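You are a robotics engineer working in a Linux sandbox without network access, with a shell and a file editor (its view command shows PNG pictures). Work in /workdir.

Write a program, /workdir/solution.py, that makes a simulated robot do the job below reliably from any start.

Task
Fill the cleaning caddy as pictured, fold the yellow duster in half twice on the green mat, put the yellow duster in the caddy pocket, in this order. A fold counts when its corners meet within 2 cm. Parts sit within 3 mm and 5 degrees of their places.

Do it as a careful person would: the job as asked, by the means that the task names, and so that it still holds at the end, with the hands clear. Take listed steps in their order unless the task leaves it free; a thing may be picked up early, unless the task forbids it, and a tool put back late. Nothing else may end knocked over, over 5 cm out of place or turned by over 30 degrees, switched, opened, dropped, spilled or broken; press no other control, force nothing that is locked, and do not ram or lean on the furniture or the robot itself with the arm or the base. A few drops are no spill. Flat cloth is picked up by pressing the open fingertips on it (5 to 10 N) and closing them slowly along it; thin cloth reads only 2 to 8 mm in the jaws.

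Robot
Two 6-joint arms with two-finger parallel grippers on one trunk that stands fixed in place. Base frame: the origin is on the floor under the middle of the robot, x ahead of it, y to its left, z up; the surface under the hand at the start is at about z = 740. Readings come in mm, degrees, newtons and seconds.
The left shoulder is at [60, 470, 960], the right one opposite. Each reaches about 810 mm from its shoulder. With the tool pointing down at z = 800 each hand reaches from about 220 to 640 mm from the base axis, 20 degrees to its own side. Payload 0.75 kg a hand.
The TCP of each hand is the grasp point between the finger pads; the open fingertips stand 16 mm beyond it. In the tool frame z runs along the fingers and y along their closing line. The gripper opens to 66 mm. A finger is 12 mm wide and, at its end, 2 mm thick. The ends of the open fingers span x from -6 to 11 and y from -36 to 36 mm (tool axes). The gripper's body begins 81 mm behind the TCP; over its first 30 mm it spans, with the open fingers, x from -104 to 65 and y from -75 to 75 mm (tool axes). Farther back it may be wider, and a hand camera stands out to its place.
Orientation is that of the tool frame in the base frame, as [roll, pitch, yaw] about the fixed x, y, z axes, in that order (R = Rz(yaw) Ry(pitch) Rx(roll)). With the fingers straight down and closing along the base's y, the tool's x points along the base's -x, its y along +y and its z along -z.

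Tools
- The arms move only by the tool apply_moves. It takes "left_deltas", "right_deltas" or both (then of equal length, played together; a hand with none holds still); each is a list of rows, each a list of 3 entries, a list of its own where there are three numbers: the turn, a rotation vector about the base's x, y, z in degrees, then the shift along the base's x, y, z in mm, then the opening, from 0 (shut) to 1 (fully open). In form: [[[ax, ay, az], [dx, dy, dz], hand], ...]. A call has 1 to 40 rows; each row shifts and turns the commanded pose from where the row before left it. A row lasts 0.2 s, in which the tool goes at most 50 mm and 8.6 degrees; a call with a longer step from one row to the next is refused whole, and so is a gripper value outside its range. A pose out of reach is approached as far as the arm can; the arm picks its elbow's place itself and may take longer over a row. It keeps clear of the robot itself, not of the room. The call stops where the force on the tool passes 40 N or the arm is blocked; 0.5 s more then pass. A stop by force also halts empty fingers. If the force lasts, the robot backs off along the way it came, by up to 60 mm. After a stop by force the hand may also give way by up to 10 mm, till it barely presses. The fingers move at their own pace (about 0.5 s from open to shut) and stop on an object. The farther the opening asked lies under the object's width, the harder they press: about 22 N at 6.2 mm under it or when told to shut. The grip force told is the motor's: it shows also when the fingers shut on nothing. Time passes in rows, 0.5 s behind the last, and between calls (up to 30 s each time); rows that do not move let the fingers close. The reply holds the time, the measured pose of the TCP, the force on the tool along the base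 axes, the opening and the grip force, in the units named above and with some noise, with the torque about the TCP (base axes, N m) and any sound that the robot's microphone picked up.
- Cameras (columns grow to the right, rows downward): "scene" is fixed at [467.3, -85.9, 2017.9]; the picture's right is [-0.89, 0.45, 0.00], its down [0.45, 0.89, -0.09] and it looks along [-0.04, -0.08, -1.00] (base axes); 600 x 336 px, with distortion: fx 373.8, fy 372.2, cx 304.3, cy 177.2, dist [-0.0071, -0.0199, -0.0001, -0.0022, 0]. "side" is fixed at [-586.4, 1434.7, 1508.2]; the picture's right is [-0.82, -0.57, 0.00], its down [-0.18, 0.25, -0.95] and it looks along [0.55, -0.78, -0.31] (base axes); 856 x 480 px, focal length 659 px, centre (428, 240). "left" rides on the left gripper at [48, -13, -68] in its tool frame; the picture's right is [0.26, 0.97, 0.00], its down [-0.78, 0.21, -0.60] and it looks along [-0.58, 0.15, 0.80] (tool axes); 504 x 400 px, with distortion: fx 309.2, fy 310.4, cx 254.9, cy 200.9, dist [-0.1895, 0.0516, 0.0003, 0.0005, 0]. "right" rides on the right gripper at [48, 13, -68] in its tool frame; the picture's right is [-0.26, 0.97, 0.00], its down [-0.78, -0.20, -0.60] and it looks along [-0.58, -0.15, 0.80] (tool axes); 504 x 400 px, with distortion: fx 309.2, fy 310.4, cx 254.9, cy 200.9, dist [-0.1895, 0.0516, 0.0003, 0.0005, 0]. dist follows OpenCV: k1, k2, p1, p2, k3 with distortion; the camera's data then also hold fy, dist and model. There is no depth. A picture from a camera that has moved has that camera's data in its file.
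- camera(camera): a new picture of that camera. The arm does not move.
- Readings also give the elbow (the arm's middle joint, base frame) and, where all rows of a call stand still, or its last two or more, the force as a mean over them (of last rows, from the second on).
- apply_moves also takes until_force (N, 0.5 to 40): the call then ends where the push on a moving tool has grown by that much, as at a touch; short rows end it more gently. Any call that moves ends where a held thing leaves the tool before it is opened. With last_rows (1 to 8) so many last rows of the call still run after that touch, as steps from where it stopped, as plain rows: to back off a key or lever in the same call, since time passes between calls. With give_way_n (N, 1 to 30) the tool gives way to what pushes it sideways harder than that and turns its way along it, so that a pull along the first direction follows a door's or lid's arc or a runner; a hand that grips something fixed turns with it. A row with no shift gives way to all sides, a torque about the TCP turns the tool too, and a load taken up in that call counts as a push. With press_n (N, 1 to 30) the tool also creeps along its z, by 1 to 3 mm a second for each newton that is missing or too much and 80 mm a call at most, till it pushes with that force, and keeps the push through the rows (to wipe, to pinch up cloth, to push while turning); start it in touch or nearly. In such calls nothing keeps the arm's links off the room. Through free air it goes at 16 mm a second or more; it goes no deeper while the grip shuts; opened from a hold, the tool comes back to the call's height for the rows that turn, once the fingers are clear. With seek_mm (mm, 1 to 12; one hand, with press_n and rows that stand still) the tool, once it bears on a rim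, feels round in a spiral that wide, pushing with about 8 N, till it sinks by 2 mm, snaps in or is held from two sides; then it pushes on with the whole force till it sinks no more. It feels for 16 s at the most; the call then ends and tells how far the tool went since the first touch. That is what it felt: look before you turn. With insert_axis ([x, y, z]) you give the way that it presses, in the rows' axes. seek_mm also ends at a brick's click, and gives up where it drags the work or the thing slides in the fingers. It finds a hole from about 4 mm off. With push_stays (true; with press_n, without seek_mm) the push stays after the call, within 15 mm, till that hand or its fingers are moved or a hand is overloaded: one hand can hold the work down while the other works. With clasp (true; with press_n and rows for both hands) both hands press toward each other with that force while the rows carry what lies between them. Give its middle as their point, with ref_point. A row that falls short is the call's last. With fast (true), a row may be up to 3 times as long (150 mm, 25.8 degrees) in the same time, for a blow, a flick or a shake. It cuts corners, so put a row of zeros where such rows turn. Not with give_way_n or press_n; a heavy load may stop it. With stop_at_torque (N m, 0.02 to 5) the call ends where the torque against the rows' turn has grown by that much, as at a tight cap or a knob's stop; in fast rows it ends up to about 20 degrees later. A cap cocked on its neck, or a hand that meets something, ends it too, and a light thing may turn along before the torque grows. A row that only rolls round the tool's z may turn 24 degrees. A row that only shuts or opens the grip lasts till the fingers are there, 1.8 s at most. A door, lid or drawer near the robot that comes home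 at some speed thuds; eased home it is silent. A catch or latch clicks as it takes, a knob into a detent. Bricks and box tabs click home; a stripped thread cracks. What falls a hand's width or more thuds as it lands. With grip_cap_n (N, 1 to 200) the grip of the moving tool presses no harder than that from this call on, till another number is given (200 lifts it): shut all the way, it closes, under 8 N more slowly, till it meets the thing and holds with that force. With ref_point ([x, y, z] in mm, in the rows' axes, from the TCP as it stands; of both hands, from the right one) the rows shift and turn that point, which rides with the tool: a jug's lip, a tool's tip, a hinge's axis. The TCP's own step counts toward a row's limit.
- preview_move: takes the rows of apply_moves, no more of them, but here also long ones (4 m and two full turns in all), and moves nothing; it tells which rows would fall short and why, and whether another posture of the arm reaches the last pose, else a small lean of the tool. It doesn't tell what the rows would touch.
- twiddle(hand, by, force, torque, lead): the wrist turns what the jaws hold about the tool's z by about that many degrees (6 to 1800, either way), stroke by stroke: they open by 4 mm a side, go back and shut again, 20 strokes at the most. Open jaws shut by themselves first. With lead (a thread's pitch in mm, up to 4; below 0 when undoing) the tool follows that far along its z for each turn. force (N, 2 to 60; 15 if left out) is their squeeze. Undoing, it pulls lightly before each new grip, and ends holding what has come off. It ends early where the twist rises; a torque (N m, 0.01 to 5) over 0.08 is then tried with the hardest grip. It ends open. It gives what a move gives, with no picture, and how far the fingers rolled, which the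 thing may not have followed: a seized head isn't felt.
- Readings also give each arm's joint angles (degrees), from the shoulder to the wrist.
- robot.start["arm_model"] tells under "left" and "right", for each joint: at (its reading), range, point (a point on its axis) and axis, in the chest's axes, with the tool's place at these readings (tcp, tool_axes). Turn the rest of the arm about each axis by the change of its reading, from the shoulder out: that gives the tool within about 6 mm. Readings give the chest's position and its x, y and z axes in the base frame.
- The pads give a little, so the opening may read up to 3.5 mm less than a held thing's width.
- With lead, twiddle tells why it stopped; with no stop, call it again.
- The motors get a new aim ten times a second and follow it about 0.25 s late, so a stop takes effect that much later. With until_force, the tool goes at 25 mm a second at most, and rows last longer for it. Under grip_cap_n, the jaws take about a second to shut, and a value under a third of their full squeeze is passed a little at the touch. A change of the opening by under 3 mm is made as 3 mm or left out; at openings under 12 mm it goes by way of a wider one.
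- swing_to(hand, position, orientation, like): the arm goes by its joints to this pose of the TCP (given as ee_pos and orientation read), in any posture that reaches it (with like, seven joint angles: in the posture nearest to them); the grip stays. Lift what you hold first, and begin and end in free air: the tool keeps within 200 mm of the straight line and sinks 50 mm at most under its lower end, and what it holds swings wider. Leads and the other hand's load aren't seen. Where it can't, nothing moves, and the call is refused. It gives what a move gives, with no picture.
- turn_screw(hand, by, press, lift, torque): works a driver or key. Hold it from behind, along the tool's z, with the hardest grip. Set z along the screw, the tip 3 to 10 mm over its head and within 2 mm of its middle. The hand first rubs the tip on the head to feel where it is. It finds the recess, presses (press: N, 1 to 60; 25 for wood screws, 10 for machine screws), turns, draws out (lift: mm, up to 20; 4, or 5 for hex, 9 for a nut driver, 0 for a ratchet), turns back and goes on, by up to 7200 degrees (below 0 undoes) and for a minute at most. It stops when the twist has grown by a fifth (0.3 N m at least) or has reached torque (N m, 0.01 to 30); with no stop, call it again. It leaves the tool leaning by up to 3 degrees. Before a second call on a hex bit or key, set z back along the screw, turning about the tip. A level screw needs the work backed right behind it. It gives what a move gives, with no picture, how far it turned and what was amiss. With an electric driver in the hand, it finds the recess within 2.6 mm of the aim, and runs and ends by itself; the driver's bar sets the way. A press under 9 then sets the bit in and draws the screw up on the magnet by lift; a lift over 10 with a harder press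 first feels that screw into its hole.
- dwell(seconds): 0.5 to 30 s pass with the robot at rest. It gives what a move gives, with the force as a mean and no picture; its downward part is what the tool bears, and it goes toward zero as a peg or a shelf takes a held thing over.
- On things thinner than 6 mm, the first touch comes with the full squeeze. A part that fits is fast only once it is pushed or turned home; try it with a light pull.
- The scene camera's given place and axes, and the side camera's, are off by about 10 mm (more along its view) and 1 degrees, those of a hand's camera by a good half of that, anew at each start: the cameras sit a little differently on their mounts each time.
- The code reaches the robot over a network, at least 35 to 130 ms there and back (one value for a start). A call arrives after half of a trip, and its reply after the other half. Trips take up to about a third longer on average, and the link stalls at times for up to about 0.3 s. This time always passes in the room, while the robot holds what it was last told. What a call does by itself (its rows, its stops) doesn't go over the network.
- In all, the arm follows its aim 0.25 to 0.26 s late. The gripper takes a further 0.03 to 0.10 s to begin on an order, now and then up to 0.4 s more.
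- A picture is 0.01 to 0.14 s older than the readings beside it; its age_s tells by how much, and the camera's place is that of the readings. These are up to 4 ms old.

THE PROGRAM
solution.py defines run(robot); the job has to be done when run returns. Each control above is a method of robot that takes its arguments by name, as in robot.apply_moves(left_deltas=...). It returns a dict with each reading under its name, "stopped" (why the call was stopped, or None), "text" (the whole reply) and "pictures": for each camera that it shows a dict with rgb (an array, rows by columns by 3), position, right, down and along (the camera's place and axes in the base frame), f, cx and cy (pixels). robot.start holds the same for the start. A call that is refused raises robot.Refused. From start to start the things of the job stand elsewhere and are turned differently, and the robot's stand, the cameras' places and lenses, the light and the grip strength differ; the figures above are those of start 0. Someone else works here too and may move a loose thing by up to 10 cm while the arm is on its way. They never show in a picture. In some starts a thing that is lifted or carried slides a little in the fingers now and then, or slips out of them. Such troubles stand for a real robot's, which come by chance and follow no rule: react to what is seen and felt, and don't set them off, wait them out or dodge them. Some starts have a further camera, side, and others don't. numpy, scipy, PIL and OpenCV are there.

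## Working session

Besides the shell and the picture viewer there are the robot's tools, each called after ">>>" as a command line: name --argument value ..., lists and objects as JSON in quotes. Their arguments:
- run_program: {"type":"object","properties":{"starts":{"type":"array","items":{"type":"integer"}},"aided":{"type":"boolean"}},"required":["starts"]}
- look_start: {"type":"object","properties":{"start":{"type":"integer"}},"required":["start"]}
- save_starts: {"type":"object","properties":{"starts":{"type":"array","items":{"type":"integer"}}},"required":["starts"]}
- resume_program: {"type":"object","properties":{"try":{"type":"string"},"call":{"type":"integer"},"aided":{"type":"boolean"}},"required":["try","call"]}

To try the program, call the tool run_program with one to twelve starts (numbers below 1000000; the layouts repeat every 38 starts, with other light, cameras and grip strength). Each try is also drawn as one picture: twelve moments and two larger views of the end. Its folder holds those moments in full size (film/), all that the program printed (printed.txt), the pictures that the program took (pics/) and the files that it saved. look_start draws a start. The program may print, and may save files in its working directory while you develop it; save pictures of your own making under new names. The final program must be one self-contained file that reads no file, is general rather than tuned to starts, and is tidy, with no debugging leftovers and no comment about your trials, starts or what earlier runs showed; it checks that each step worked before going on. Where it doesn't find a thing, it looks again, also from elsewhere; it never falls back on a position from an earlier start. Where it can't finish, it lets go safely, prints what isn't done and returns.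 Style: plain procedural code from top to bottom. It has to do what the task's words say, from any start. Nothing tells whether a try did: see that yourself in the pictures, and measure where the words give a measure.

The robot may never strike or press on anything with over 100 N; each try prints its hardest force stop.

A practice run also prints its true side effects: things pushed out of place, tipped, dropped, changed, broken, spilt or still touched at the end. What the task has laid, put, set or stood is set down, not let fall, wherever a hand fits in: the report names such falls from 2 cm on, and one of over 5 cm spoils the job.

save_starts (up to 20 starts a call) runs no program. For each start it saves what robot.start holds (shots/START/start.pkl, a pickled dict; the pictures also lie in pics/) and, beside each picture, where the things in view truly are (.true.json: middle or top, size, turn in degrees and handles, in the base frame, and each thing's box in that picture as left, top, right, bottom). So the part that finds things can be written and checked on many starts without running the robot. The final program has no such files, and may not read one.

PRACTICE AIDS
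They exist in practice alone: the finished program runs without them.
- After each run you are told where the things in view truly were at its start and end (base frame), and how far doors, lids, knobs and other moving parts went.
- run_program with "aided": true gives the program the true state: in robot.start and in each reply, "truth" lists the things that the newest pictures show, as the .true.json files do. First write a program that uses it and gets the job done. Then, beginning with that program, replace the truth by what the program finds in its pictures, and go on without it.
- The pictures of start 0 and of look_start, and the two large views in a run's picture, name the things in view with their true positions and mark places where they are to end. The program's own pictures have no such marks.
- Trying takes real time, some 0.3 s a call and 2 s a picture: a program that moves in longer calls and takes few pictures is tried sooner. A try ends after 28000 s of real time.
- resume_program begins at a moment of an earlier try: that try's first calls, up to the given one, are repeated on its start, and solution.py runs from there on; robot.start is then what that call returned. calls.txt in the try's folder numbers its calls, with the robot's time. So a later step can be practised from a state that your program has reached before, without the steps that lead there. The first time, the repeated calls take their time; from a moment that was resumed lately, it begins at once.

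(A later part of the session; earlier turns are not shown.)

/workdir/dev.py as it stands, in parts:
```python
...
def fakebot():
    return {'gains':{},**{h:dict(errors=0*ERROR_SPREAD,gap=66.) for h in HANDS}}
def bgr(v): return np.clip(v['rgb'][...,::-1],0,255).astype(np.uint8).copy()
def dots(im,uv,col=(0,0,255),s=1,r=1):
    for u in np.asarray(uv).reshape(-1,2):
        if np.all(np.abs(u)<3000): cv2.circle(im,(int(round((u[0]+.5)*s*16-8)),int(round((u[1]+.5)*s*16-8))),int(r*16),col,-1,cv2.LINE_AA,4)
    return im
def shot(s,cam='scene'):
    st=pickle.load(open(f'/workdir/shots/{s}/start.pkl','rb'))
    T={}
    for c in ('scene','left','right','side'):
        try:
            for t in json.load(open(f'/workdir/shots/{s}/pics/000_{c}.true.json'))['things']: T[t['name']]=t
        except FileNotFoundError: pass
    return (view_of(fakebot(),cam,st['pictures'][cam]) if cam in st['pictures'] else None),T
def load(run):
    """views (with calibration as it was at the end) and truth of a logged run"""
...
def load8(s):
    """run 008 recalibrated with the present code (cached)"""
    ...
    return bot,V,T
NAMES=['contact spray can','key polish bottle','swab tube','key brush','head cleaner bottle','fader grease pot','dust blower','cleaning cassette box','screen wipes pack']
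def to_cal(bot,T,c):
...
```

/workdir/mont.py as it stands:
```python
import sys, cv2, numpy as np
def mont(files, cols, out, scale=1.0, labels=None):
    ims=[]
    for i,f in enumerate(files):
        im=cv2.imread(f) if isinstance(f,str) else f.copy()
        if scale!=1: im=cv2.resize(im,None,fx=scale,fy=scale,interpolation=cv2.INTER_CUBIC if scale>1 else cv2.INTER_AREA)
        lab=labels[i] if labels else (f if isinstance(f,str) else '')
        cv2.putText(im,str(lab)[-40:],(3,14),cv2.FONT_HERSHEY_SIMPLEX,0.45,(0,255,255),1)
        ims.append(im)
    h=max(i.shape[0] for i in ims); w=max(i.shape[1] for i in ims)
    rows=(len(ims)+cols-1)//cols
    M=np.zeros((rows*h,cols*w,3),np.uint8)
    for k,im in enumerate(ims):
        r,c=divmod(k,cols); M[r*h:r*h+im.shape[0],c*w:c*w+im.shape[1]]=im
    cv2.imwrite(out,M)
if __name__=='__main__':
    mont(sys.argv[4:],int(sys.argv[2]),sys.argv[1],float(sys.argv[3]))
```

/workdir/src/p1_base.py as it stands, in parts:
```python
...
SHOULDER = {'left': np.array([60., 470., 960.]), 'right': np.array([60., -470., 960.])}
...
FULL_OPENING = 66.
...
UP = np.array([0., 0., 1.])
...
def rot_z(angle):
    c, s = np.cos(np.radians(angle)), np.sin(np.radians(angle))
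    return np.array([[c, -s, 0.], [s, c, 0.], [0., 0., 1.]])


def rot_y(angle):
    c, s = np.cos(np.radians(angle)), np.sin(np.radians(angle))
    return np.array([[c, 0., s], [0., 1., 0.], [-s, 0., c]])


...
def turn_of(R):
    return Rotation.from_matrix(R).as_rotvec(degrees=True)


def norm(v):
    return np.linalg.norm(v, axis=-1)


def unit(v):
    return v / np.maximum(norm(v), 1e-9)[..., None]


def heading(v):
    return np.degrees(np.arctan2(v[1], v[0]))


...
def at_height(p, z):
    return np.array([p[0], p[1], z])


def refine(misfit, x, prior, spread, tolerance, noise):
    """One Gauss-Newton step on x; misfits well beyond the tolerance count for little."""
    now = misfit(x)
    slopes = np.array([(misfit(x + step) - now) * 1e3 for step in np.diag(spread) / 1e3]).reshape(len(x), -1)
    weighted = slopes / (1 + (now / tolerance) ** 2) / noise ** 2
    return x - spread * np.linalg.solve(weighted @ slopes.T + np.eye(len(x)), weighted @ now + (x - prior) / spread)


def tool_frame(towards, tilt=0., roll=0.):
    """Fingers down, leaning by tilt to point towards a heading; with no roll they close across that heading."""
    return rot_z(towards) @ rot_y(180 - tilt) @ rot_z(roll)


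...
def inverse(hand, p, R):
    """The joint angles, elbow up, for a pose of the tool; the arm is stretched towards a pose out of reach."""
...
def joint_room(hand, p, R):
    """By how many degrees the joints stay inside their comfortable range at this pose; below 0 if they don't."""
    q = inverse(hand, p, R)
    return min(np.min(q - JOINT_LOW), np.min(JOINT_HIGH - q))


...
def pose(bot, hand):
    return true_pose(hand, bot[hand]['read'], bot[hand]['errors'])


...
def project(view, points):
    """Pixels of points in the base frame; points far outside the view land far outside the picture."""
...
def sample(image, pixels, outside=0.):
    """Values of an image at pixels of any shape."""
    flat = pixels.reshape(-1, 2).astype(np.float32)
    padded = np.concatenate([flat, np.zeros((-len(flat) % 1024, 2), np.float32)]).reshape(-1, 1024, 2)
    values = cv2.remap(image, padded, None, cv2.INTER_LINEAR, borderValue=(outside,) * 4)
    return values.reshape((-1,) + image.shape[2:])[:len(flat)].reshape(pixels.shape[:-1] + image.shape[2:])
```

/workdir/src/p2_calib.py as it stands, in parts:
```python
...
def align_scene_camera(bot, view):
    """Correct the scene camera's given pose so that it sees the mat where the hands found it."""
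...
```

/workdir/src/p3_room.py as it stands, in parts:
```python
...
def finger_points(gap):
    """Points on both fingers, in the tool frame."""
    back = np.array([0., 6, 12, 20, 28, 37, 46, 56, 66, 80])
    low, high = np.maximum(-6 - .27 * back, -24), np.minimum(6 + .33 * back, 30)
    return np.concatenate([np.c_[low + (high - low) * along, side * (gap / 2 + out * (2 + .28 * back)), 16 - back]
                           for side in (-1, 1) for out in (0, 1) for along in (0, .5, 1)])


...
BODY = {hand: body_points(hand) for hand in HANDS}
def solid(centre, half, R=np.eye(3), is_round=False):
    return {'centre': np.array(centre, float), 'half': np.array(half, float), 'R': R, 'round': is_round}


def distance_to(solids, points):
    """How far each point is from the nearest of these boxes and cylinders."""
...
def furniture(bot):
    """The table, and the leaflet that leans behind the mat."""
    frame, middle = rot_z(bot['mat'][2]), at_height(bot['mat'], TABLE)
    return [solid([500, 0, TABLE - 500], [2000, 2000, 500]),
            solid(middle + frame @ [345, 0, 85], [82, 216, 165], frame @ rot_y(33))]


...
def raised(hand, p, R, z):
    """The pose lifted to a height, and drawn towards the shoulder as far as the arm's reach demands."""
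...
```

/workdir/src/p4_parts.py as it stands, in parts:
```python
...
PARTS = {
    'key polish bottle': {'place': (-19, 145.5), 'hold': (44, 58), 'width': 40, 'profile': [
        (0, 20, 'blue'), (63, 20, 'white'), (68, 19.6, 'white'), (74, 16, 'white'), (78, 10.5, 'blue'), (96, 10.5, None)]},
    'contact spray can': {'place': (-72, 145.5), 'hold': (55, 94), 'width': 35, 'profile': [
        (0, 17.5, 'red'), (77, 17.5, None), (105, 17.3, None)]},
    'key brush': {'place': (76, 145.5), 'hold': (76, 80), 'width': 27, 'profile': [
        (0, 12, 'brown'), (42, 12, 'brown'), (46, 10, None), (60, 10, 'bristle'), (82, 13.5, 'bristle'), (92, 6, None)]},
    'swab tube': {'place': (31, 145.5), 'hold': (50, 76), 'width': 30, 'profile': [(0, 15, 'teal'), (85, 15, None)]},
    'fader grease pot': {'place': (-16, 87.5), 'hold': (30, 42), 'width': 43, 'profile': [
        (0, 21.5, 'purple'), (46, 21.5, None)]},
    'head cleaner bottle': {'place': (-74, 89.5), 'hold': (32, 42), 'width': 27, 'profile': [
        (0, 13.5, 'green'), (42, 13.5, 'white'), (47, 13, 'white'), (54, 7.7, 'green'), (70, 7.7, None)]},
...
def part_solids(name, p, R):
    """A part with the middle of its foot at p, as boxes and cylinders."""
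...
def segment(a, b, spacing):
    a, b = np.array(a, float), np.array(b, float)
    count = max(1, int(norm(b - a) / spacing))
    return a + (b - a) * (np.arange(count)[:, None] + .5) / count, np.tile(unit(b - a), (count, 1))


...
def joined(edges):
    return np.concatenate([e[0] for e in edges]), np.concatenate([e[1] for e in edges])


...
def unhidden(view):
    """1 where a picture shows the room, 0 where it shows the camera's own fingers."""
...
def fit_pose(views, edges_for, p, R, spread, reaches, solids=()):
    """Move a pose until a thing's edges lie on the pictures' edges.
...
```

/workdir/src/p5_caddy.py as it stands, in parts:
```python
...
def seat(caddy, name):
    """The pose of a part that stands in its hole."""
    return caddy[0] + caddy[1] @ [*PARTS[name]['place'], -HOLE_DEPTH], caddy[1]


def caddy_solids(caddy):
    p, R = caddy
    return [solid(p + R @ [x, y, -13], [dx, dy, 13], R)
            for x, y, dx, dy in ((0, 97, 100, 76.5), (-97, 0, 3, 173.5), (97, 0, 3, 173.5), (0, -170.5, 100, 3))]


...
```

```bash
cd /workdir; python3 - <<'E'
s=open('src/p1_base.py').read()
s=s.replace('''def refine(''','''def compose(outer, inner):
    return outer[0] + outer[1] @ inner[0], outer[1] @ inner[1]


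def invert(frame):
    return -frame[0] @ frame[1], frame[1].T


def refine(''',1)
open('src/p1_base.py','w').write(s)
s=open('src/p3_room.py').read()
s=s.replace("low, high = np.maximum(-6 - .27 * back, -24), np.minimum(6 + .33 * back, 30)","low, high = np.maximum(-3.5 - .3 * back, -24), np.minimum(8.5 + .3 * back, 30)")
s=s.replace('''    """The table, and the leaflet that leans behind the mat."""''','''    """The table, the leaflet that leans behind the mat, and the synthesizer's end of the table."""''')
s=s.replace("""            solid(middle + frame @ [345, 0, 85], [82, 216, 165], frame @ rot_y(33))]""","""            solid(middle + frame @ [338, 0, 89], [82, 218, 165], frame @ rot_y(33)),
            solid(middle + frame @ [200, 990, 0], [260, 300, 80], frame)]""")
open('src/p3_room.py','w').write(s)
s=open('src/p4_parts.py').read()
for a,b in (("(44, 58)","(42, 56)"),("(55, 94)","(44, 90)"),("(50, 76)","(42, 76)"),("(30, 42)","(38, 43)"),("(32, 42)","(38, 43)")): s=s.replace("'hold': "+a,"'hold': "+b)
open('src/p4_parts.py','w').write(s)
E
cat > src/p6_plan.py <<'E'


# ---------------------------------------------------------------- choosing how to hold a part

PAD = np.array([2.5, 0., 0.])
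ROOM_TO_GRIP, ROOM_TO_LET_GO = 18., 8.


def obstacles(bot, but=None):
    parts = [s for name, where in bot['parts'].items() if name != but for s in part_solids(name, *where)]
    return furniture(bot) + caddy_solids(bot['caddy']) + parts


def grips_on(name):
    """Ways to hold a part: the tool's pose in the part's frame, the width between the pads, and a cost."""
    part, found = PARTS[name], []
    sides = [(0, part['width'], [0])]
    if 'size' in part:
        sides = [(0, part['size'][1], np.linspace(-1, 1, 3) * (part['size'][0] / 2 - 17))]
        sides += [(90, part['size'][0], [0])] if part['size'][0] < FULL_OPENING - 10 else []
    for towards, width, offsets in sides:
        for tilt in (-30, -15, 0, 10, 20, 30, 40, 50, 58):
            for height in np.linspace(*part['hold'], 2 + (np.ptp(part['hold']) > 25)):
                for offset in offsets:
                    R = tool_frame(towards, tilt)
                    p = np.array([offset, 0, height]) - R @ PAD
                    if distance_to(part_solids(name, np.zeros(3), np.eye(3)), p + BODY['right'] @ R.T).min() > 7:
                        cost = (tilt / 35) ** 2 + (tilt < 0) + height / 80 + abs(offset) / 20 + towards / 90
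                        found.append({'at': (p, R), 'width': width, 'cost': cost})
    return sorted(found, key=lambda grip: grip['cost'])


def spins_of(name):
    """The turns about its own axis that leave a part as it is."""
    return [(np.zeros(3), rot_z(angle)) for angle in range(0, 360, 180 if 'size' in PARTS[name] else 15)]


def strain(hand, p, R):
    """A cost for the posture at a pose and just above it; infinite where the arm can't take them."""
    room = min(joint_room(hand, p, R), joint_room(hand, p + 30 * UP, R) + 2)
    if room < 2:
        return np.inf
    q = inverse(hand, p, R)
    return 8 / room + (q[3] / 70) ** 2 + (q[5] / 170) ** 2


def crowding(hand, p, R, gap, solids):
    """A cost for how near the hand passes to things on its way straight down to a pose."""
    points = np.concatenate([finger_points(gap), BODY[hand]]) @ R.T
    near = [s for s in solids if distance_to([s], p) < 280]
    free = distance_to(near, np.array([raised(hand, p, R, p[2] + rise)[0] + points for rise in (0, 25, 55)])).min()
    return np.inf if free < 1.5 else 8 / min(free, 20) - .4


def best_reach(hand, name, where, grip, room, solids):
    """The lowest cost of holding a part at this pose with this grip, and the tool's pose for that."""
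    poses = [compose(compose(where, spin), grip['at']) for spin in spins_of(name)]
    best = (np.inf, None)
    for cost, i in sorted((strain(hand, *candidate), i) for i, candidate in enumerate(poses)):
        if cost >= best[0]:
            break
        cost += crowding(hand, *poses[i], min(grip['width'] + room, FULL_OPENING), solids)
        if cost < best[0]:
            best = (cost, poses[i])
    return best


def plan_carry(bot, hand, name, start, ends):
    """The cheapest way for a hand to carry a part to one of these (cost, pose) ends: cost, grip, tool's pose, end."""
    solids, best = obstacles(bot, name), (np.inf, None, None, None)
    for grip in grips_on(name):
        if grip['cost'] >= best[0]:
            break
        cost, tool = best_reach(hand, name, start, grip, ROOM_TO_GRIP, solids)
        for extra, end in ends:
            so_far = grip['cost'] + cost + extra
            if so_far < best[0]:
                total = so_far + best_reach(hand, name, end, grip, ROOM_TO_LET_GO, solids)[0]
                if total < best[0]:
                    best = (total, grip, tool, end)
    return best
E
cat > t_plan.py <<'E'
from dev import *
import time
ORDER=list(PARTS)
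def world(s):
    v,T=shot(s); bot=fakebot(); bot['mat']=np.r_[T['green mat']['top'][:2],0]; k=T['cleaning caddy']
    bot['caddy']=(np.array(k['centre'])+[0,0,13],rot_z(k['yaw']))
    bot['parts']={n:(at_height(T[n]['centre'],T[n]['foot_top_z'][0]),rot_z(T[n]['yaw']*('size' in PARTS[n]))) for n in ORDER}
    return bot,T
def tl(t): return 'x' if t is None else '%d'%round(np.degrees(np.arccos(-t[1][2,2])))
if __name__=='__main__':
  for s in map(int,sys.argv[1:]):
    bot,T=world(s); o='%2d'%s; t=time.time()
    for n in ORDER:
        S=obstacles(bot,n); st=seat(bot['caddy'],n)
        def bestof(h,w,room):
            best=(np.inf,None)
            for g in grips_on(n):
                if g['cost']>best[0]: break
                c,tool=best_reach(h,n,w,g,room,S)
                if c+g['cost']<best[0]: best=(c+g['cost'],tool)
            return best
        l=bestof('left',bot['parts'][n],ROOM_TO_GRIP); r=bestof('right',st,ROOM_TO_LET_GO); d=plan_carry(bot,'right',n,bot['parts'][n],[(0,st)])
        o+=' |%s %s/%.1f %s/%.1f %s'%(n.split()[1][:3],tl(l[1]),l[0],tl(r[1]),r[0],tl(d[2]))
        bot['parts'][n]=st
    print(o,'%.0fs'%(time.time()-t),flush=True)
E
export OMP_NUM_THREADS=1; (python3 t_plan.py $(seq 0 18) > v/o1 &  python3 t_plan.py $(seq 19 37) > v/o2; wait); cat v/o1 v/o2
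```

```text
 0 |pol 10/1.3 10/1.3 x |spr 0/0.8 10/2.1 x |bru 10/1.5 10/1.6 30 |tub 10/1.2 10/2.2 x |gre 0/0.8 0/1.7 10 |cle 30/1.9 0/1.7 x |blo 0/0.9 0/1.3 x |wip 0/1.1 0/2.1 30 |cas 0/1.1 0/1.4 50 9s
 1 |pol 10/1.0 0/1.0 40 |spr 10/1.0 0/1.3 x |bru 0/1.2 0/1.2 x |tub 40/4.3 0/1.3 x |gre 0/0.7 0/1.6 30 |cle 20/1.3 0/1.7 x |blo 30/1.9 0/1.1 x |wip 0/0.8 0/2.9 40 |cas 0/0.8 0/1.3 x 8s
 2 |pol 0/0.8 0/1.0 x |spr x/inf 0/1.3 x |bru 0/1.3 0/1.2 x |tub 40/3.2 0/1.3 x |gre 10/1.1 0/1.5 x |cle 10/1.2 0/1.6 x |blo 0/0.8 0/1.1 x |wip 0/0.7 0/2.9 x |cas 0/1.0 0/1.3 x 6s
 3 |pol 0/0.8 0/1.0 x |spr 10/1.1 0/1.2 x |bru 20/2.0 0/1.3 x |tub 20/1.4 0/1.3 x |gre 0/0.8 0/1.6 x |cle 0/0.8 0/1.6 x |blo 20/1.7 0/1.1 x |wip 0/0.9 0/3.0 x |cas 0/0.9 0/1.2 x 7s
 4 |pol 20/2.0 20/1.6 x |spr 10/1.0 20/2.4 x |bru 0/1.2 20/1.7 x |tub 10/1.2 10/3.5 x |gre 0/0.8 0/1.9 x |cle 0/0.9 10/1.9 x |blo 10/1.0 10/1.4 x |wip 0/1.0 0/2.1 x |cas 0/1.0 0/1.4 x 7s
 5 |pol 20/1.6 0/0.9 x |spr 0/0.8 0/1.1 x |bru 0/1.2 0/1.2 x |tub 0/0.8 0/1.2 x |gre 10/1.0 0/1.5 x |cle 0/0.9 0/1.6 x |blo 0/0.8 0/1.1 x |wip 0/0.8 10/2.9 x |cas 0/0.9 0/1.3 x 6s
 6 |pol 50/4.3 10/1.2 x |spr 10/1.2 10/1.8 x |bru 0/1.2 10/1.4 x |tub 0/0.8 0/1.7 x |gre 0/0.8 0/1.6 x |cle 0/0.7 0/1.7 x |blo 10/0.9 0/1.2 x |wip 0/1.1 0/2.0 x |cas 0/0.9 0/1.3 x 6s
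 7 |pol 0/0.8 10/1.3 x |spr 0/0.9 10/1.9 x |bru 30/2.2 10/1.4 x |tub 0/0.8 0/1.8 x |gre 0/0.8 0/1.7 x |cle 10/1.0 0/1.7 x |blo 0/0.9 0/1.2 x |wip 0/0.8 0/2.0 x |cas 0/0.9 0/1.3 x 7s
 8 |pol 20/3.9 10/1.2 x |spr 0/0.8 10/1.8 x |bru 10/1.5 10/1.4 x |tub 0/0.8 0/1.6 x |gre 0/0.8 0/1.7 x |cle 20/1.4 0/1.8 x |blo 0/0.9 0/1.2 x |wip 10/2.0 0/2.0 x |cas 0/0.9 0/1.3 x 6s
 9 |pol 10/0.9 0/0.9 x |spr 0/0.8 0/1.2 40 |bru 40/3.2 0/1.2 x |tub 40/2.7 0/1.3 x |gre 0/0.8 0/1.5 x |cle 10/1.2 0/1.6 x |blo 10/1.0 0/1.1 x |wip 0/1.0 0/3.0 20 |cas 0/0.8 0/1.3 x 7s
10 |pol 10/1.2 10/1.2 x |spr 0/0.8 10/1.7 x |bru 40/4.0 0/1.3 x |tub 0/0.8 0/1.4 x |gre 20/1.4 0/1.6 x |cle 0/0.7 0/1.7 x |blo 0/0.8 0/1.1 x |wip 0/0.9 0/2.0 x |cas 0/1.0 0/1.2 x 6s
11 |pol 0/0.8 0/0.9 x |spr 0/1.2 0/1.1 x |bru 0/1.3 0/1.2 x |tub 20/1.5 0/1.1 x |gre 0/0.9 0/1.6 x |cle 0/0.7 0/1.6 x |blo 30/2.4 0/1.3 x |wip 0/0.8 0/2.2 x |cas 0/0.9 0/1.1 x 7s
12 |pol 0/0.8 10/1.2 x |spr 0/0.9 10/1.8 58 |bru 40/2.9 10/1.3 x |tub 0/0.8 0/1.5 x |gre 0/0.9 0/1.6 x |cle 0/0.7 0/1.7 20 |blo 10/0.9 0/1.2 x |wip 0/1.2 0/2.0 x |cas 0/0.9 0/1.2 x 7s
13 |pol 0/1.3 0/1.0 x |spr 0/0.8 0/1.3 x |bru 30/2.5 0/1.2 x |tub 10/0.9 0/1.3 x |gre 30/2.4 0/1.5 x |cle 0/0.7 0/1.6 x |blo 0/0.8 0/1.1 x |wip 0/0.8 0/2.9 x |cas 0/0.9 0/1.3 x 7s
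14 |pol 10/1.2 10/1.2 x |spr 20/1.7 0/1.6 x |bru 0/1.2 10/1.3 50 |tub 30/2.2 0/1.5 x |gre 10/0.9 0/1.6 x |cle 0/0.7 0/1.6 30 |blo 0/0.8 0/1.2 x |wip 10/1.0 0/2.0 x |cas 0/0.9 0/1.3 x 7s
15 |pol 40/3.2 10/1.2 x |spr 10/1.0 0/1.6 50 |bru 0/1.1 10/1.4 30 |tub 0/0.8 0/1.7 x |gre 20/1.5 0/1.6 x |cle 10/0.9 0/1.6 x |blo 0/0.8 0/1.2 x |wip 0/0.8 0/2.0 50 |cas 0/0.9 0/1.4 x 7s
16 |pol 20/1.5 0/0.9 x |spr 30/2.3 0/1.2 x |bru 10/1.3 0/1.2 x |tub 40/3.1 0/1.3 x |gre 0/0.7 0/1.6 x |cle 50/5.6 0/1.7 x |blo 10/1.1 0/1.2 x |wip 0/1.0 10/3.2 40 |cas 0/0.9 0/1.6 x 8s
17 |pol 0/0.8 0/0.9 x |spr 20/1.5 0/1.1 x |bru 10/1.3 0/1.2 x |tub 0/0.9 0/1.0 x |gre 0/0.7 0/1.6 x |cle 0/0.7 0/1.6 x |blo 0/0.8 0/1.3 x |wip 40/3.4 0/2.2 x |cas 0/1.0 0/1.1 x 6s
18 |pol 30/2.6 0/1.0 x |spr 40/5.4 0/1.2 x |bru 0/1.2 0/1.1 x |tub 10/1.3 0/1.0 x |gre 0/0.7 0/1.6 x |cle 0/0.7 0/1.8 x |blo 0/0.8 0/1.2 x |wip 10/1.4 0/2.2 x |cas 0/0.9 0/1.1 x 7s
19 |pol 0/0.9 20/1.6 x |spr 0/0.8 10/2.2 30 |bru 10/1.5 20/1.9 58 |tub 0/1.3 20/3.4 40 |gre 20/1.4 0/1.9 x |cle 20/1.4 0/1.8 x |blo 0/0.8 10/1.5 30 |wip 0/1.3 0/2.2 x |cas 0/0.9 0/1.4 x 8s
20 |pol 0/0.8 20/1.5 x |spr 10/1.0 10/2.2 x |bru 0/1.3 20/1.7 x |tub 30/2.3 10/2.5 x |gre 0/0.8 0/1.8 50 |cle 0/0.8 0/1.8 x |blo 0/0.7 10/1.4 50 |wip 0/0.9 0/2.1 x |cas 0/1.1 0/1.4 x 7s
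21 |pol 0/1.0 10/1.3 x |spr 0/0.8 10/1.9 40 |bru 10/1.5 10/1.4 x |tub 0/0.7 0/1.8 30 |gre 0/0.8 0/1.7 x |cle 10/1.1 0/1.7 x |blo 20/1.5 0/1.2 x |wip x/inf 0/2.0 x |cas 0/0.8 0/1.3 x 8s
22 |pol 0/0.8 10/1.5 x |spr 10/1.0 10/2.2 x |bru 30/2.8 10/1.7 x |tub 10/1.0 10/2.4 x |gre 0/0.8 0/1.8 x |cle 0/0.7 0/1.8 x |blo 20/1.6 10/1.3 x |wip 0/0.9 0/2.1 x |cas 0/1.0 0/1.4 x 6s
23 |pol 0/0.8 10/1.1 58 |spr 0/1.1 0/1.5 x |bru x/inf 10/1.3 x |tub 0/0.8 0/1.5 x |gre 10/0.9 0/1.6 x |cle 10/0.9 0/1.6 x |blo 10/1.2 0/1.1 x |wip 0/1.1 0/2.0 x |cas 0/0.8 0/1.3 x 7s
24 |pol 20/1.8 20/1.6 x |spr 30/2.2 20/2.4 x |bru 0/1.2 20/1.9 x |tub 0/0.8 30/3.8 x |gre 0/0.8 10/1.9 x |cle 10/1.0 10/2.0 x |blo 0/0.8 10/1.5 x |wip 0/1.2 0/2.1 x |cas 0/0.9 0/1.5 x 6s
25 |pol 0/0.9 10/1.2 x |spr 0/0.8 10/1.8 x |bru 20/1.8 10/1.4 x |tub 0/0.8 0/1.6 x |gre 10/1.1 0/1.6 x |cle 40/2.8 0/1.7 x |blo 0/0.8 0/1.2 x |wip 0/0.8 0/2.0 x |cas 0/1.0 0/1.3 x 6s
26 |pol 20/1.9 0/0.9 x |spr 0/1.0 0/1.1 x |bru 0/1.2 0/1.3 x |tub 0/0.8 0/1.1 40 |gre 10/1.0 0/1.5 x |cle 30/2.5 0/1.5 x |blo 0/0.8 0/1.3 x |wip 10/2.0 0/2.2 x |cas 0/0.9 0/1.1 x 7s
27 |pol 0/0.8 0/0.9 x |spr 40/3.5 0/1.3 x |bru 0/1.2 0/1.1 x |tub 0/0.8 0/1.2 40 |gre 0/0.8 0/1.5 x |cle 0/0.7 0/1.6 30 |blo 30/1.9 0/1.1 x |wip 0/1.0 0/3.0 x |cas 0/0.8 0/1.4 x 8s
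28 |pol 0/0.8 0/1.0 x |spr 10/1.0 0/1.1 x |bru 0/1.1 10/1.4 x |tub 0/0.9 0/1.2 x |gre 40/2.6 0/1.6 x |cle 0/0.9 0/1.5 x |blo 0/0.9 0/1.4 x |wip 0/1.0 0/2.3 x |cas 0/1.0 0/1.1 x 6s
29 |pol 20/1.3 20/1.6 x |spr 10/1.0 20/2.4 x |bru 20/1.9 20/1.8 x |tub 50/4.4 20/3.7 x |gre 0/0.7 10/1.9 40 |cle 0/0.8 10/2.0 x |blo 20/1.4 10/1.4 x |wip 0/0.9 0/2.1 x |cas 0/0.9 0/1.4 x 7s
30 |pol 10/1.2 10/1.2 x |spr 10/1.0 0/1.6 x |bru 10/1.5 10/1.4 x |tub 10/1.0 0/1.6 x |gre 0/0.8 0/1.6 50 |cle 0/0.8 0/1.6 x |blo 0/0.8 0/1.2 30 |wip 0/0.8 0/2.0 40 |cas 0/1.0 0/1.3 x 8s
31 |pol 0/0.9 0/1.0 x |spr x/inf 0/1.2 x |bru 10/1.4 0/1.2 x |tub 10/1.2 0/1.3 x |gre 0/0.7 0/1.5 58 |cle 0/0.7 0/1.6 x |blo 30/2.1 0/1.1 x |wip 0/0.8 0/2.9 x |cas 0/1.0 0/1.3 x 7s
32 |pol 10/1.0 10/1.2 x |spr 0/0.8 0/1.5 x |bru 0/1.2 10/1.4 x |tub 0/0.9 0/1.6 x |gre 0/0.8 0/1.6 x |cle 20/1.3 0/1.6 x |blo 30/1.9 0/1.2 x |wip 0/1.3 0/2.0 x |cas 0/1.0 0/1.3 x 6s
33 |pol 10/1.1 0/1.0 40 |spr 50/5.4 0/1.3 x |bru 10/1.5 0/1.2 x |tub 40/2.9 0/1.3 x |gre 50/4.5 0/1.5 x |cle 0/0.7 0/1.6 x |blo 0/0.8 0/1.1 30 |wip x/inf 0/2.9 x |cas 0/0.9 0/1.3 x 8s
34 |pol 10/1.1 10/1.2 x |spr 10/1.1 0/1.5 x |bru 10/1.6 10/1.5 x |tub 30/2.2 0/1.7 x |gre 0/0.7 0/1.6 x |cle 30/1.9 0/1.6 x |blo 40/3.3 0/1.3 x |wip 0/0.8 0/2.1 30 |cas 0/1.0 0/1.3 x 6s
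35 |pol 30/3.0 10/1.4 x |spr 10/0.9 10/2.1 x |bru 20/2.1 10/1.5 x |tub 0/0.8 10/2.3 x |gre 0/0.8 0/1.7 x |cle 0/1.0 0/1.8 x |blo 0/0.8 0/1.3 x |wip 0/1.0 0/2.0 x |cas 0/0.8 0/1.4 x 7s
36 |pol 0/0.9 0/1.0 x |spr 0/0.8 0/1.3 x |bru 40/2.9 0/1.2 x |tub 10/1.1 0/1.3 x |gre 0/0.8 0/1.5 x |cle 0/0.8 0/1.7 x |blo 10/0.9 0/1.1 x |wip 0/1.0 0/2.9 x |cas 0/0.9 0/1.3 x 7s
37 |pol 10/2.1 0/1.0 x |spr 30/2.6 0/1.3 x |bru 30/2.6 0/1.2 x |tub 10/1.1 0/1.2 x |gre 0/0.7 0/1.5 50 |cle 0/0.8 0/1.6 x |blo 10/1.0 0/1.1 x |wip 0/0.9 0/2.9 x |cas 0/0.9 0/1.3 x 7s
```

```bash
cd /workdir; cat > t1.py <<'E'
from t_plan import *
for s,n in ((2,'contact spray can'),(21,'screen wipes pack'),(23,'key brush'),(31,'contact spray can'),(33,'screen wipes pack'),(16,'head cleaner bottle'),(18,'contact spray can'),(33,'contact spray can')):
    bot,T=world(s); p,R=bot['parts'][n]; d=p-SHOULDER['left']; u=unit(at_height(d,0))
    print(s,n,p,'dist %.0f head %.0f yaw %.0f'%(norm(d[:2]),heading(d),heading(R[:,0])),'rel mat',p[:2]-bot['mat'][:2])
    for m,(q,_) in bot['parts'].items():
        if m!=n and norm(q-p)<200: print('     ',m,((q-p)@rot_z(heading(d)))[:2].round(),'later' if ORDER.index(m)>ORDER.index(n) else '')
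E
python3 t1.py; python3 -c "
import pickle
st=pickle.load(open('shots/0/start.pkl','rb'))
for j in st['arm_model']['left']['joints'] if 'joints' in st['arm_model']['left'] else [st['arm_model']['left']]: print(j)"
```

```text
2 contact spray can [777. 230. 740.] dist 756 head -19 yaw 0 rel mat [267. 265.]
      swab tube [-79. 141.] later
      fader grease pot [-187.   36.] later
      head cleaner bottle [-174.  -58.] later
21 screen wipes pack [748. 195. 740.] dist 741 head -22 yaw -109 rel mat [288. 280.]
      head cleaner bottle [-170.    5.] 
      dust blower [-128.  -52.] 
23 key brush [703. 208. 740.] dist 694 head -22 yaw 0 rel mat [293. 243.]
      fader grease pot [-161.   80.] later
      dust blower [-114.  -35.] later
31 contact spray can [779. 224. 740.] dist 760 head -19 yaw 0 rel mat [319. 259.]
      dust blower [-112.   93.] later
33 screen wipes pack [655.  98. 740.] dist 702 head -32 yaw -92 rel mat [145. 233.]
      key polish bottle [-150. -102.] 
      contact spray can [ 14. 140.] 
      key brush [-130.   42.] 
      swab tube [-24.  72.] 
      cleaning cassette box [-188.  -14.] later
16 head cleaner bottle [680. 138. 740.] dist 703 head -28 yaw 0 rel mat [170. 273.]
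      key polish bottle [-100.  128.] 
      contact spray can [-57. -71.] 
      key brush [-173.  -90.] 
      swab tube [-24.  62.] 
      dust blower [-127.   13.] later
18 contact spray can [699. 208. 740.] dist 691 head -22 yaw -0 rel mat [239. 243.]
      key polish bottle [-29.  57.] 
      swab tube [-121.  117.] later
      screen wipes pack [-123.   40.] later
33 contact spray can [741. 209. 740.] dist 729 head -21 yaw -0 rel mat [231. 344.]
      key brush [-160.  -68.] later
      swab tube [-50. -59.] later
      fader grease pot [-36. 116.] later
      screen wipes pack [ -41. -134.] later
{'at': [-22.06, 5.23, 0.0, 106.05, 0.01, 70.45, -21.97], 'range': [[-175.0, 175.0], [-104.0, 70.0], [0.0, 0.0], [2.0, 178.0], [-175.0, 175.0], [-105.0, 126.0], [-175.0, 175.0]], 'point': [[60.0, 470.0, -48.1], [60.0, 470.0, 0.0], [60.0, 470.0, 0.0], [140.3, 502.5, 293.3], [313.0, 572.5, 220.7], [399.4, 607.5, 184.4], [396.5, 606.3, 79.7]], 'axis': [[0.0, 0.0, -1.0], [-0.3755, 0.9268, 0.0], [0.0, 0.0, 0.0], [-0.3755, 0.9268, 0.0], [-0.8636, -0.3499, 0.363], [-0.3756, 0.9268, -0.0001], [0.028, 0.0115, 0.9995]], 'slides': [False, False, False, False, False, False, False], 'tcp': [393.9, 605.2, -15.3], 'tool_axes': [[-0.9996, -0.0022, 0.0272], [-0.0025, 0.9999, -0.0114], [-0.0272, -0.0115, -0.9996]]}
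```

```bash
cd /workdir; cat > t1.py <<'E'
from t_plan import *
for s,n in ((2,'contact spray can'),(21,'screen wipes pack'),(23,'key brush'),(31,'contact spray can'),(33,'screen wipes pack')):
    bot,T=world(s)
    for m in ORDER[:ORDER.index(n)]: bot['parts'].pop(m)
    S=obstacles(bot,n); out=[]
    for g in grips_on(n):
        for sp in spins_of(n):
            p,R=compose(compose(bot['parts'][n],sp),g['at']); room=joint_room('left',p,R)
            if room>-1:
                pts=p+np.concatenate([finger_points(g['width']+18),BODY['left']])@R.T; d=[distance_to([x],pts).min() for x in S]; i=np.argmin(d)
                out.append((min(d),room,joint_room('left',p+30*UP,R),tl((p,R)),heading(R[:,2]),p[2],i,(pts[np.argmin(distance_to([S[i]],pts))]-p)@R,inverse('left',p,R)))
    print(s,n,len(out))
    for o in sorted(out,key=lambda o:-o[0])[:3]: print('   ',*[np.round(x,1) if not isinstance(x,str) else x for x in o])
E
python3 t1.py
```

```text
2 contact spray can 0
21 screen wipes pack 1
    20.2 -1.0 2.6 58 -19.0 794.1 1 [-23.3 -54.5 -50. ] [ 22.6  67.   47.2 -21.2   8.5  22.9]
23 key brush 37
    -1.2 1.7 4.6 50 -60.0 817.9 1 [ -3.5 -24.5  16. ] [ 13.   64.3  43.2  50.9  46.2 -75. ]
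    -1.2 2.1 5.0 50 -60.0 821.9 1 [ -3.5 -24.5  16. ] [ 13.   63.9  43.3  50.6  46.5 -74.6]
    -1.8 2.6 5.9 58 -60.0 818.1 1 [ -3.5 -24.5  16. ] [ 11.8  63.4  49.6  67.1  43.4 -90.6]
31 contact spray can 0
33 screen wipes pack 4
    37.1 1.1 4.4 50 -2.0 793.9 0 [  8.5 -34.   16. ] [ 39.6  64.9  46.8 -51.4  36.7  71.5]
    30.0 1.9 5.5 58 -2.0 794.1 0 [ 65.3 -26.6 -59. ] [ 40.6  64.1  53.2 -72.5  33.7  92.1]
    25.1 -0.4 3.2 50 -2.0 781.9 0 [  8.5 -34.   16. ] [ 39.6  66.4  46.2 -52.4  36.1  72.7]
```

```bash
cd /workdir; cat > t1.py <<'E'
from dev import *
for s in range(38):
    v,T=shot(s); m=np.array(T['green mat']['top'])
    if 'caddy leaflet' in T: t=T['caddy leaflet']; print(s,np.array(t['centre'])-m,t['size'],t['yaw'],t['tilt'],t['foot_top_z'])
ims=[]
for s in (23,2,31,21,5,12):
    v,T=shot(s); bot=fakebot(); bot['mat']=m=np.r_[T['green mat']['top'][:2],0]; align_scene_camera(bot,v)
    P=at_height(m,740)+np.array([[x,y,z] for x,z in ((186,0),(350,260)) for y in (-210,210)])
    u=project(v,P).mean(0); A=np.array([[2.5,0,250-u[0]*2.5],[0,2.5,250-u[1]*2.5]])
    im=cv2.warpAffine(bgr(v),A,(500,500),flags=cv2.INTER_CUBIC); ims.append(dots(im,project(v,P)@A[:,:2].T+A[:,2],(0,0,255),1,2))
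mont(ims,3,'v/a.png',1,list('23 2 31 21 5 12'.split()))
E
python3 t1.py
```

```text
5 [284.   0. 131.] [420.0, 193.0, 265.0] -90.0 0 [740.0, 1005.0]
15 [284.   0. 131.] [420.0, 193.0, 265.0] -90.0 0 [740.0, 1005.0]
20 [281.  19. 131.] [420.0, 193.0, 265.0] -89.0 0 [740.0, 1005.0]
25 [284.   0. 131.] [420.0, 193.0, 265.0] -90.0 0 [740.0, 1005.0]
26 [284.   0. 131.] [420.0, 193.0, 265.0] -90.0 0 [740.0, 1005.0]
28 [284.  10. 131.] [420.0, 193.0, 265.0] -89.0 0 [740.0, 1005.0]
29 [285.   3. 131.] [420.0, 193.0, 265.0] -90.0 0 [740.0, 1005.0]
36 [281.   6. 131.] [420.0, 193.0, 265.0] -90.0 0 [740.0, 1005.0]
```

View /workdir/v/a.png

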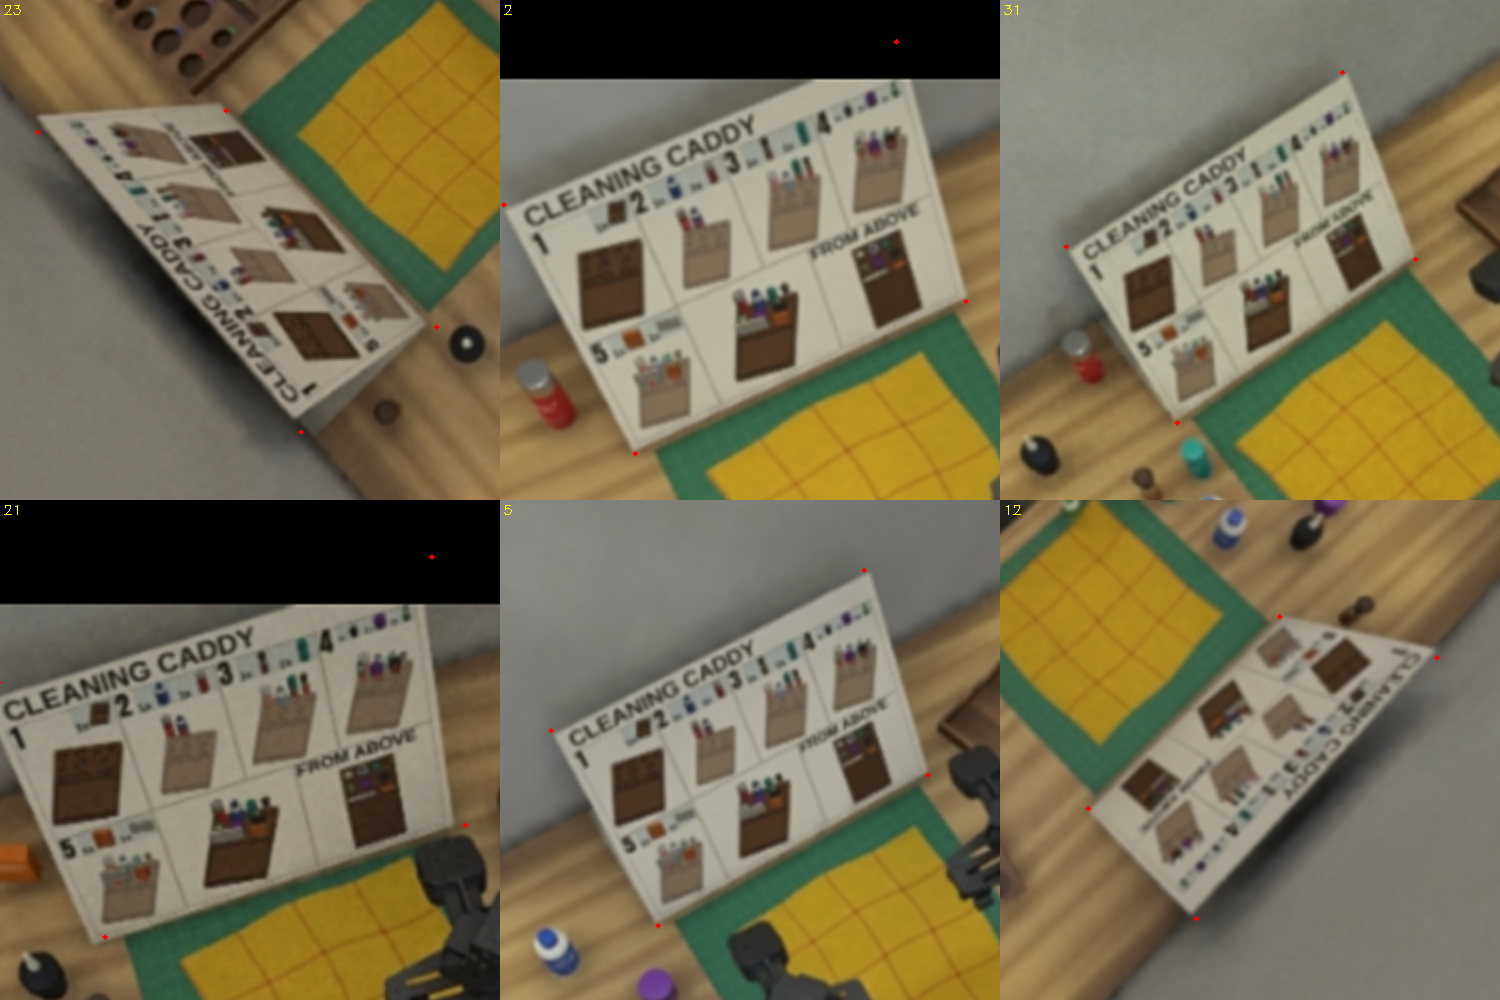

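```bash
cd /workdir; cat > t1.py <<'E'
from dev import *
ims=[]
def edges(L,a,w=210,z0=0):
    top=np.array([L*np.sin(np.radians(a)),0,L*np.cos(np.radians(a))+z0]); c=[np.array([0,-w,z0]),np.array([0,w,z0]),top+[0,w,0],top-[0,w,0]]
    return joined([segment(c[i-1],c[i],8) for i in range(4)])
for s in (0,3,12,18,21,26):
    bot,V,T=load8(s); align_scene_camera(bot,V[0]); W=[v for v in V if v['tag'] in('mat','scene')]
    p0=at_height(bot['mat'],740)+[187,0,0]; E=edges(309,32)
    p,R,n,sh=fit_pose(W[:1],lambda e:E,p0,np.eye(3),np.array([6,15,0,0,0,1.5]),(9,6,4,2)); o=f'{s} scene {p-p0} {heading(R[:,0]):.1f} {sh:.2f}'
    p,R,n,sh=fit_pose(W,lambda e:E,p,R,np.array([6,15,3,0,2,1.5]),(12,9,6,4,2)); print(o,p-p0,turn_of(R),n,sh)
    if s in(0,12):
        best=sorted(W[1:],key=lambda v:-sample(unhidden(v),project(v,p+E[0]@R.T)).sum())[:2]
        for v in [W[0]]+best: ims.append(dots(bgr(v),project(v,p+E[0]@R.T)))
mont(ims,3,'v/a.png',1,['']*6)
E
python3 t1.py
```

```text
0 scene [-14.39  16.76   0.  ] -0.1 0.70 [-6.44 15.85  4.91] [ 0.   -2.43  0.24] 1037 0.9421407907425265
3 scene [-10.02   9.34  -0.  ] -1.8 0.59 [-5.32  7.78  5.89] [ 0.04 -2.45 -0.55] 1011 0.8921859545004945
12 scene [-6.07 -3.69 -0.  ] -0.1 0.68 [ 0.15 -2.2   6.18] [ 0.   -2.05 -0.46] 941 0.9872476089266737
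18 scene [-1.19 -8.9   0.  ] -1.4 0.52 [ 1.96 -5.84  6.34] [ 0.03 -2.44 -0.29] 1150 0.9278260869565217
21 scene [-1.76 14.1   0.  ] 1.4 0.64 [-3.79 14.74  5.96] [-0.03 -2.31  1.35] 927 0.9018338727076591
26 scene [-3.69  2.45  0.  ] -1.1 0.62 [-0.07  1.46  7.15] [ 0.02 -2.    0.47] 1295 0.901930501930502
```

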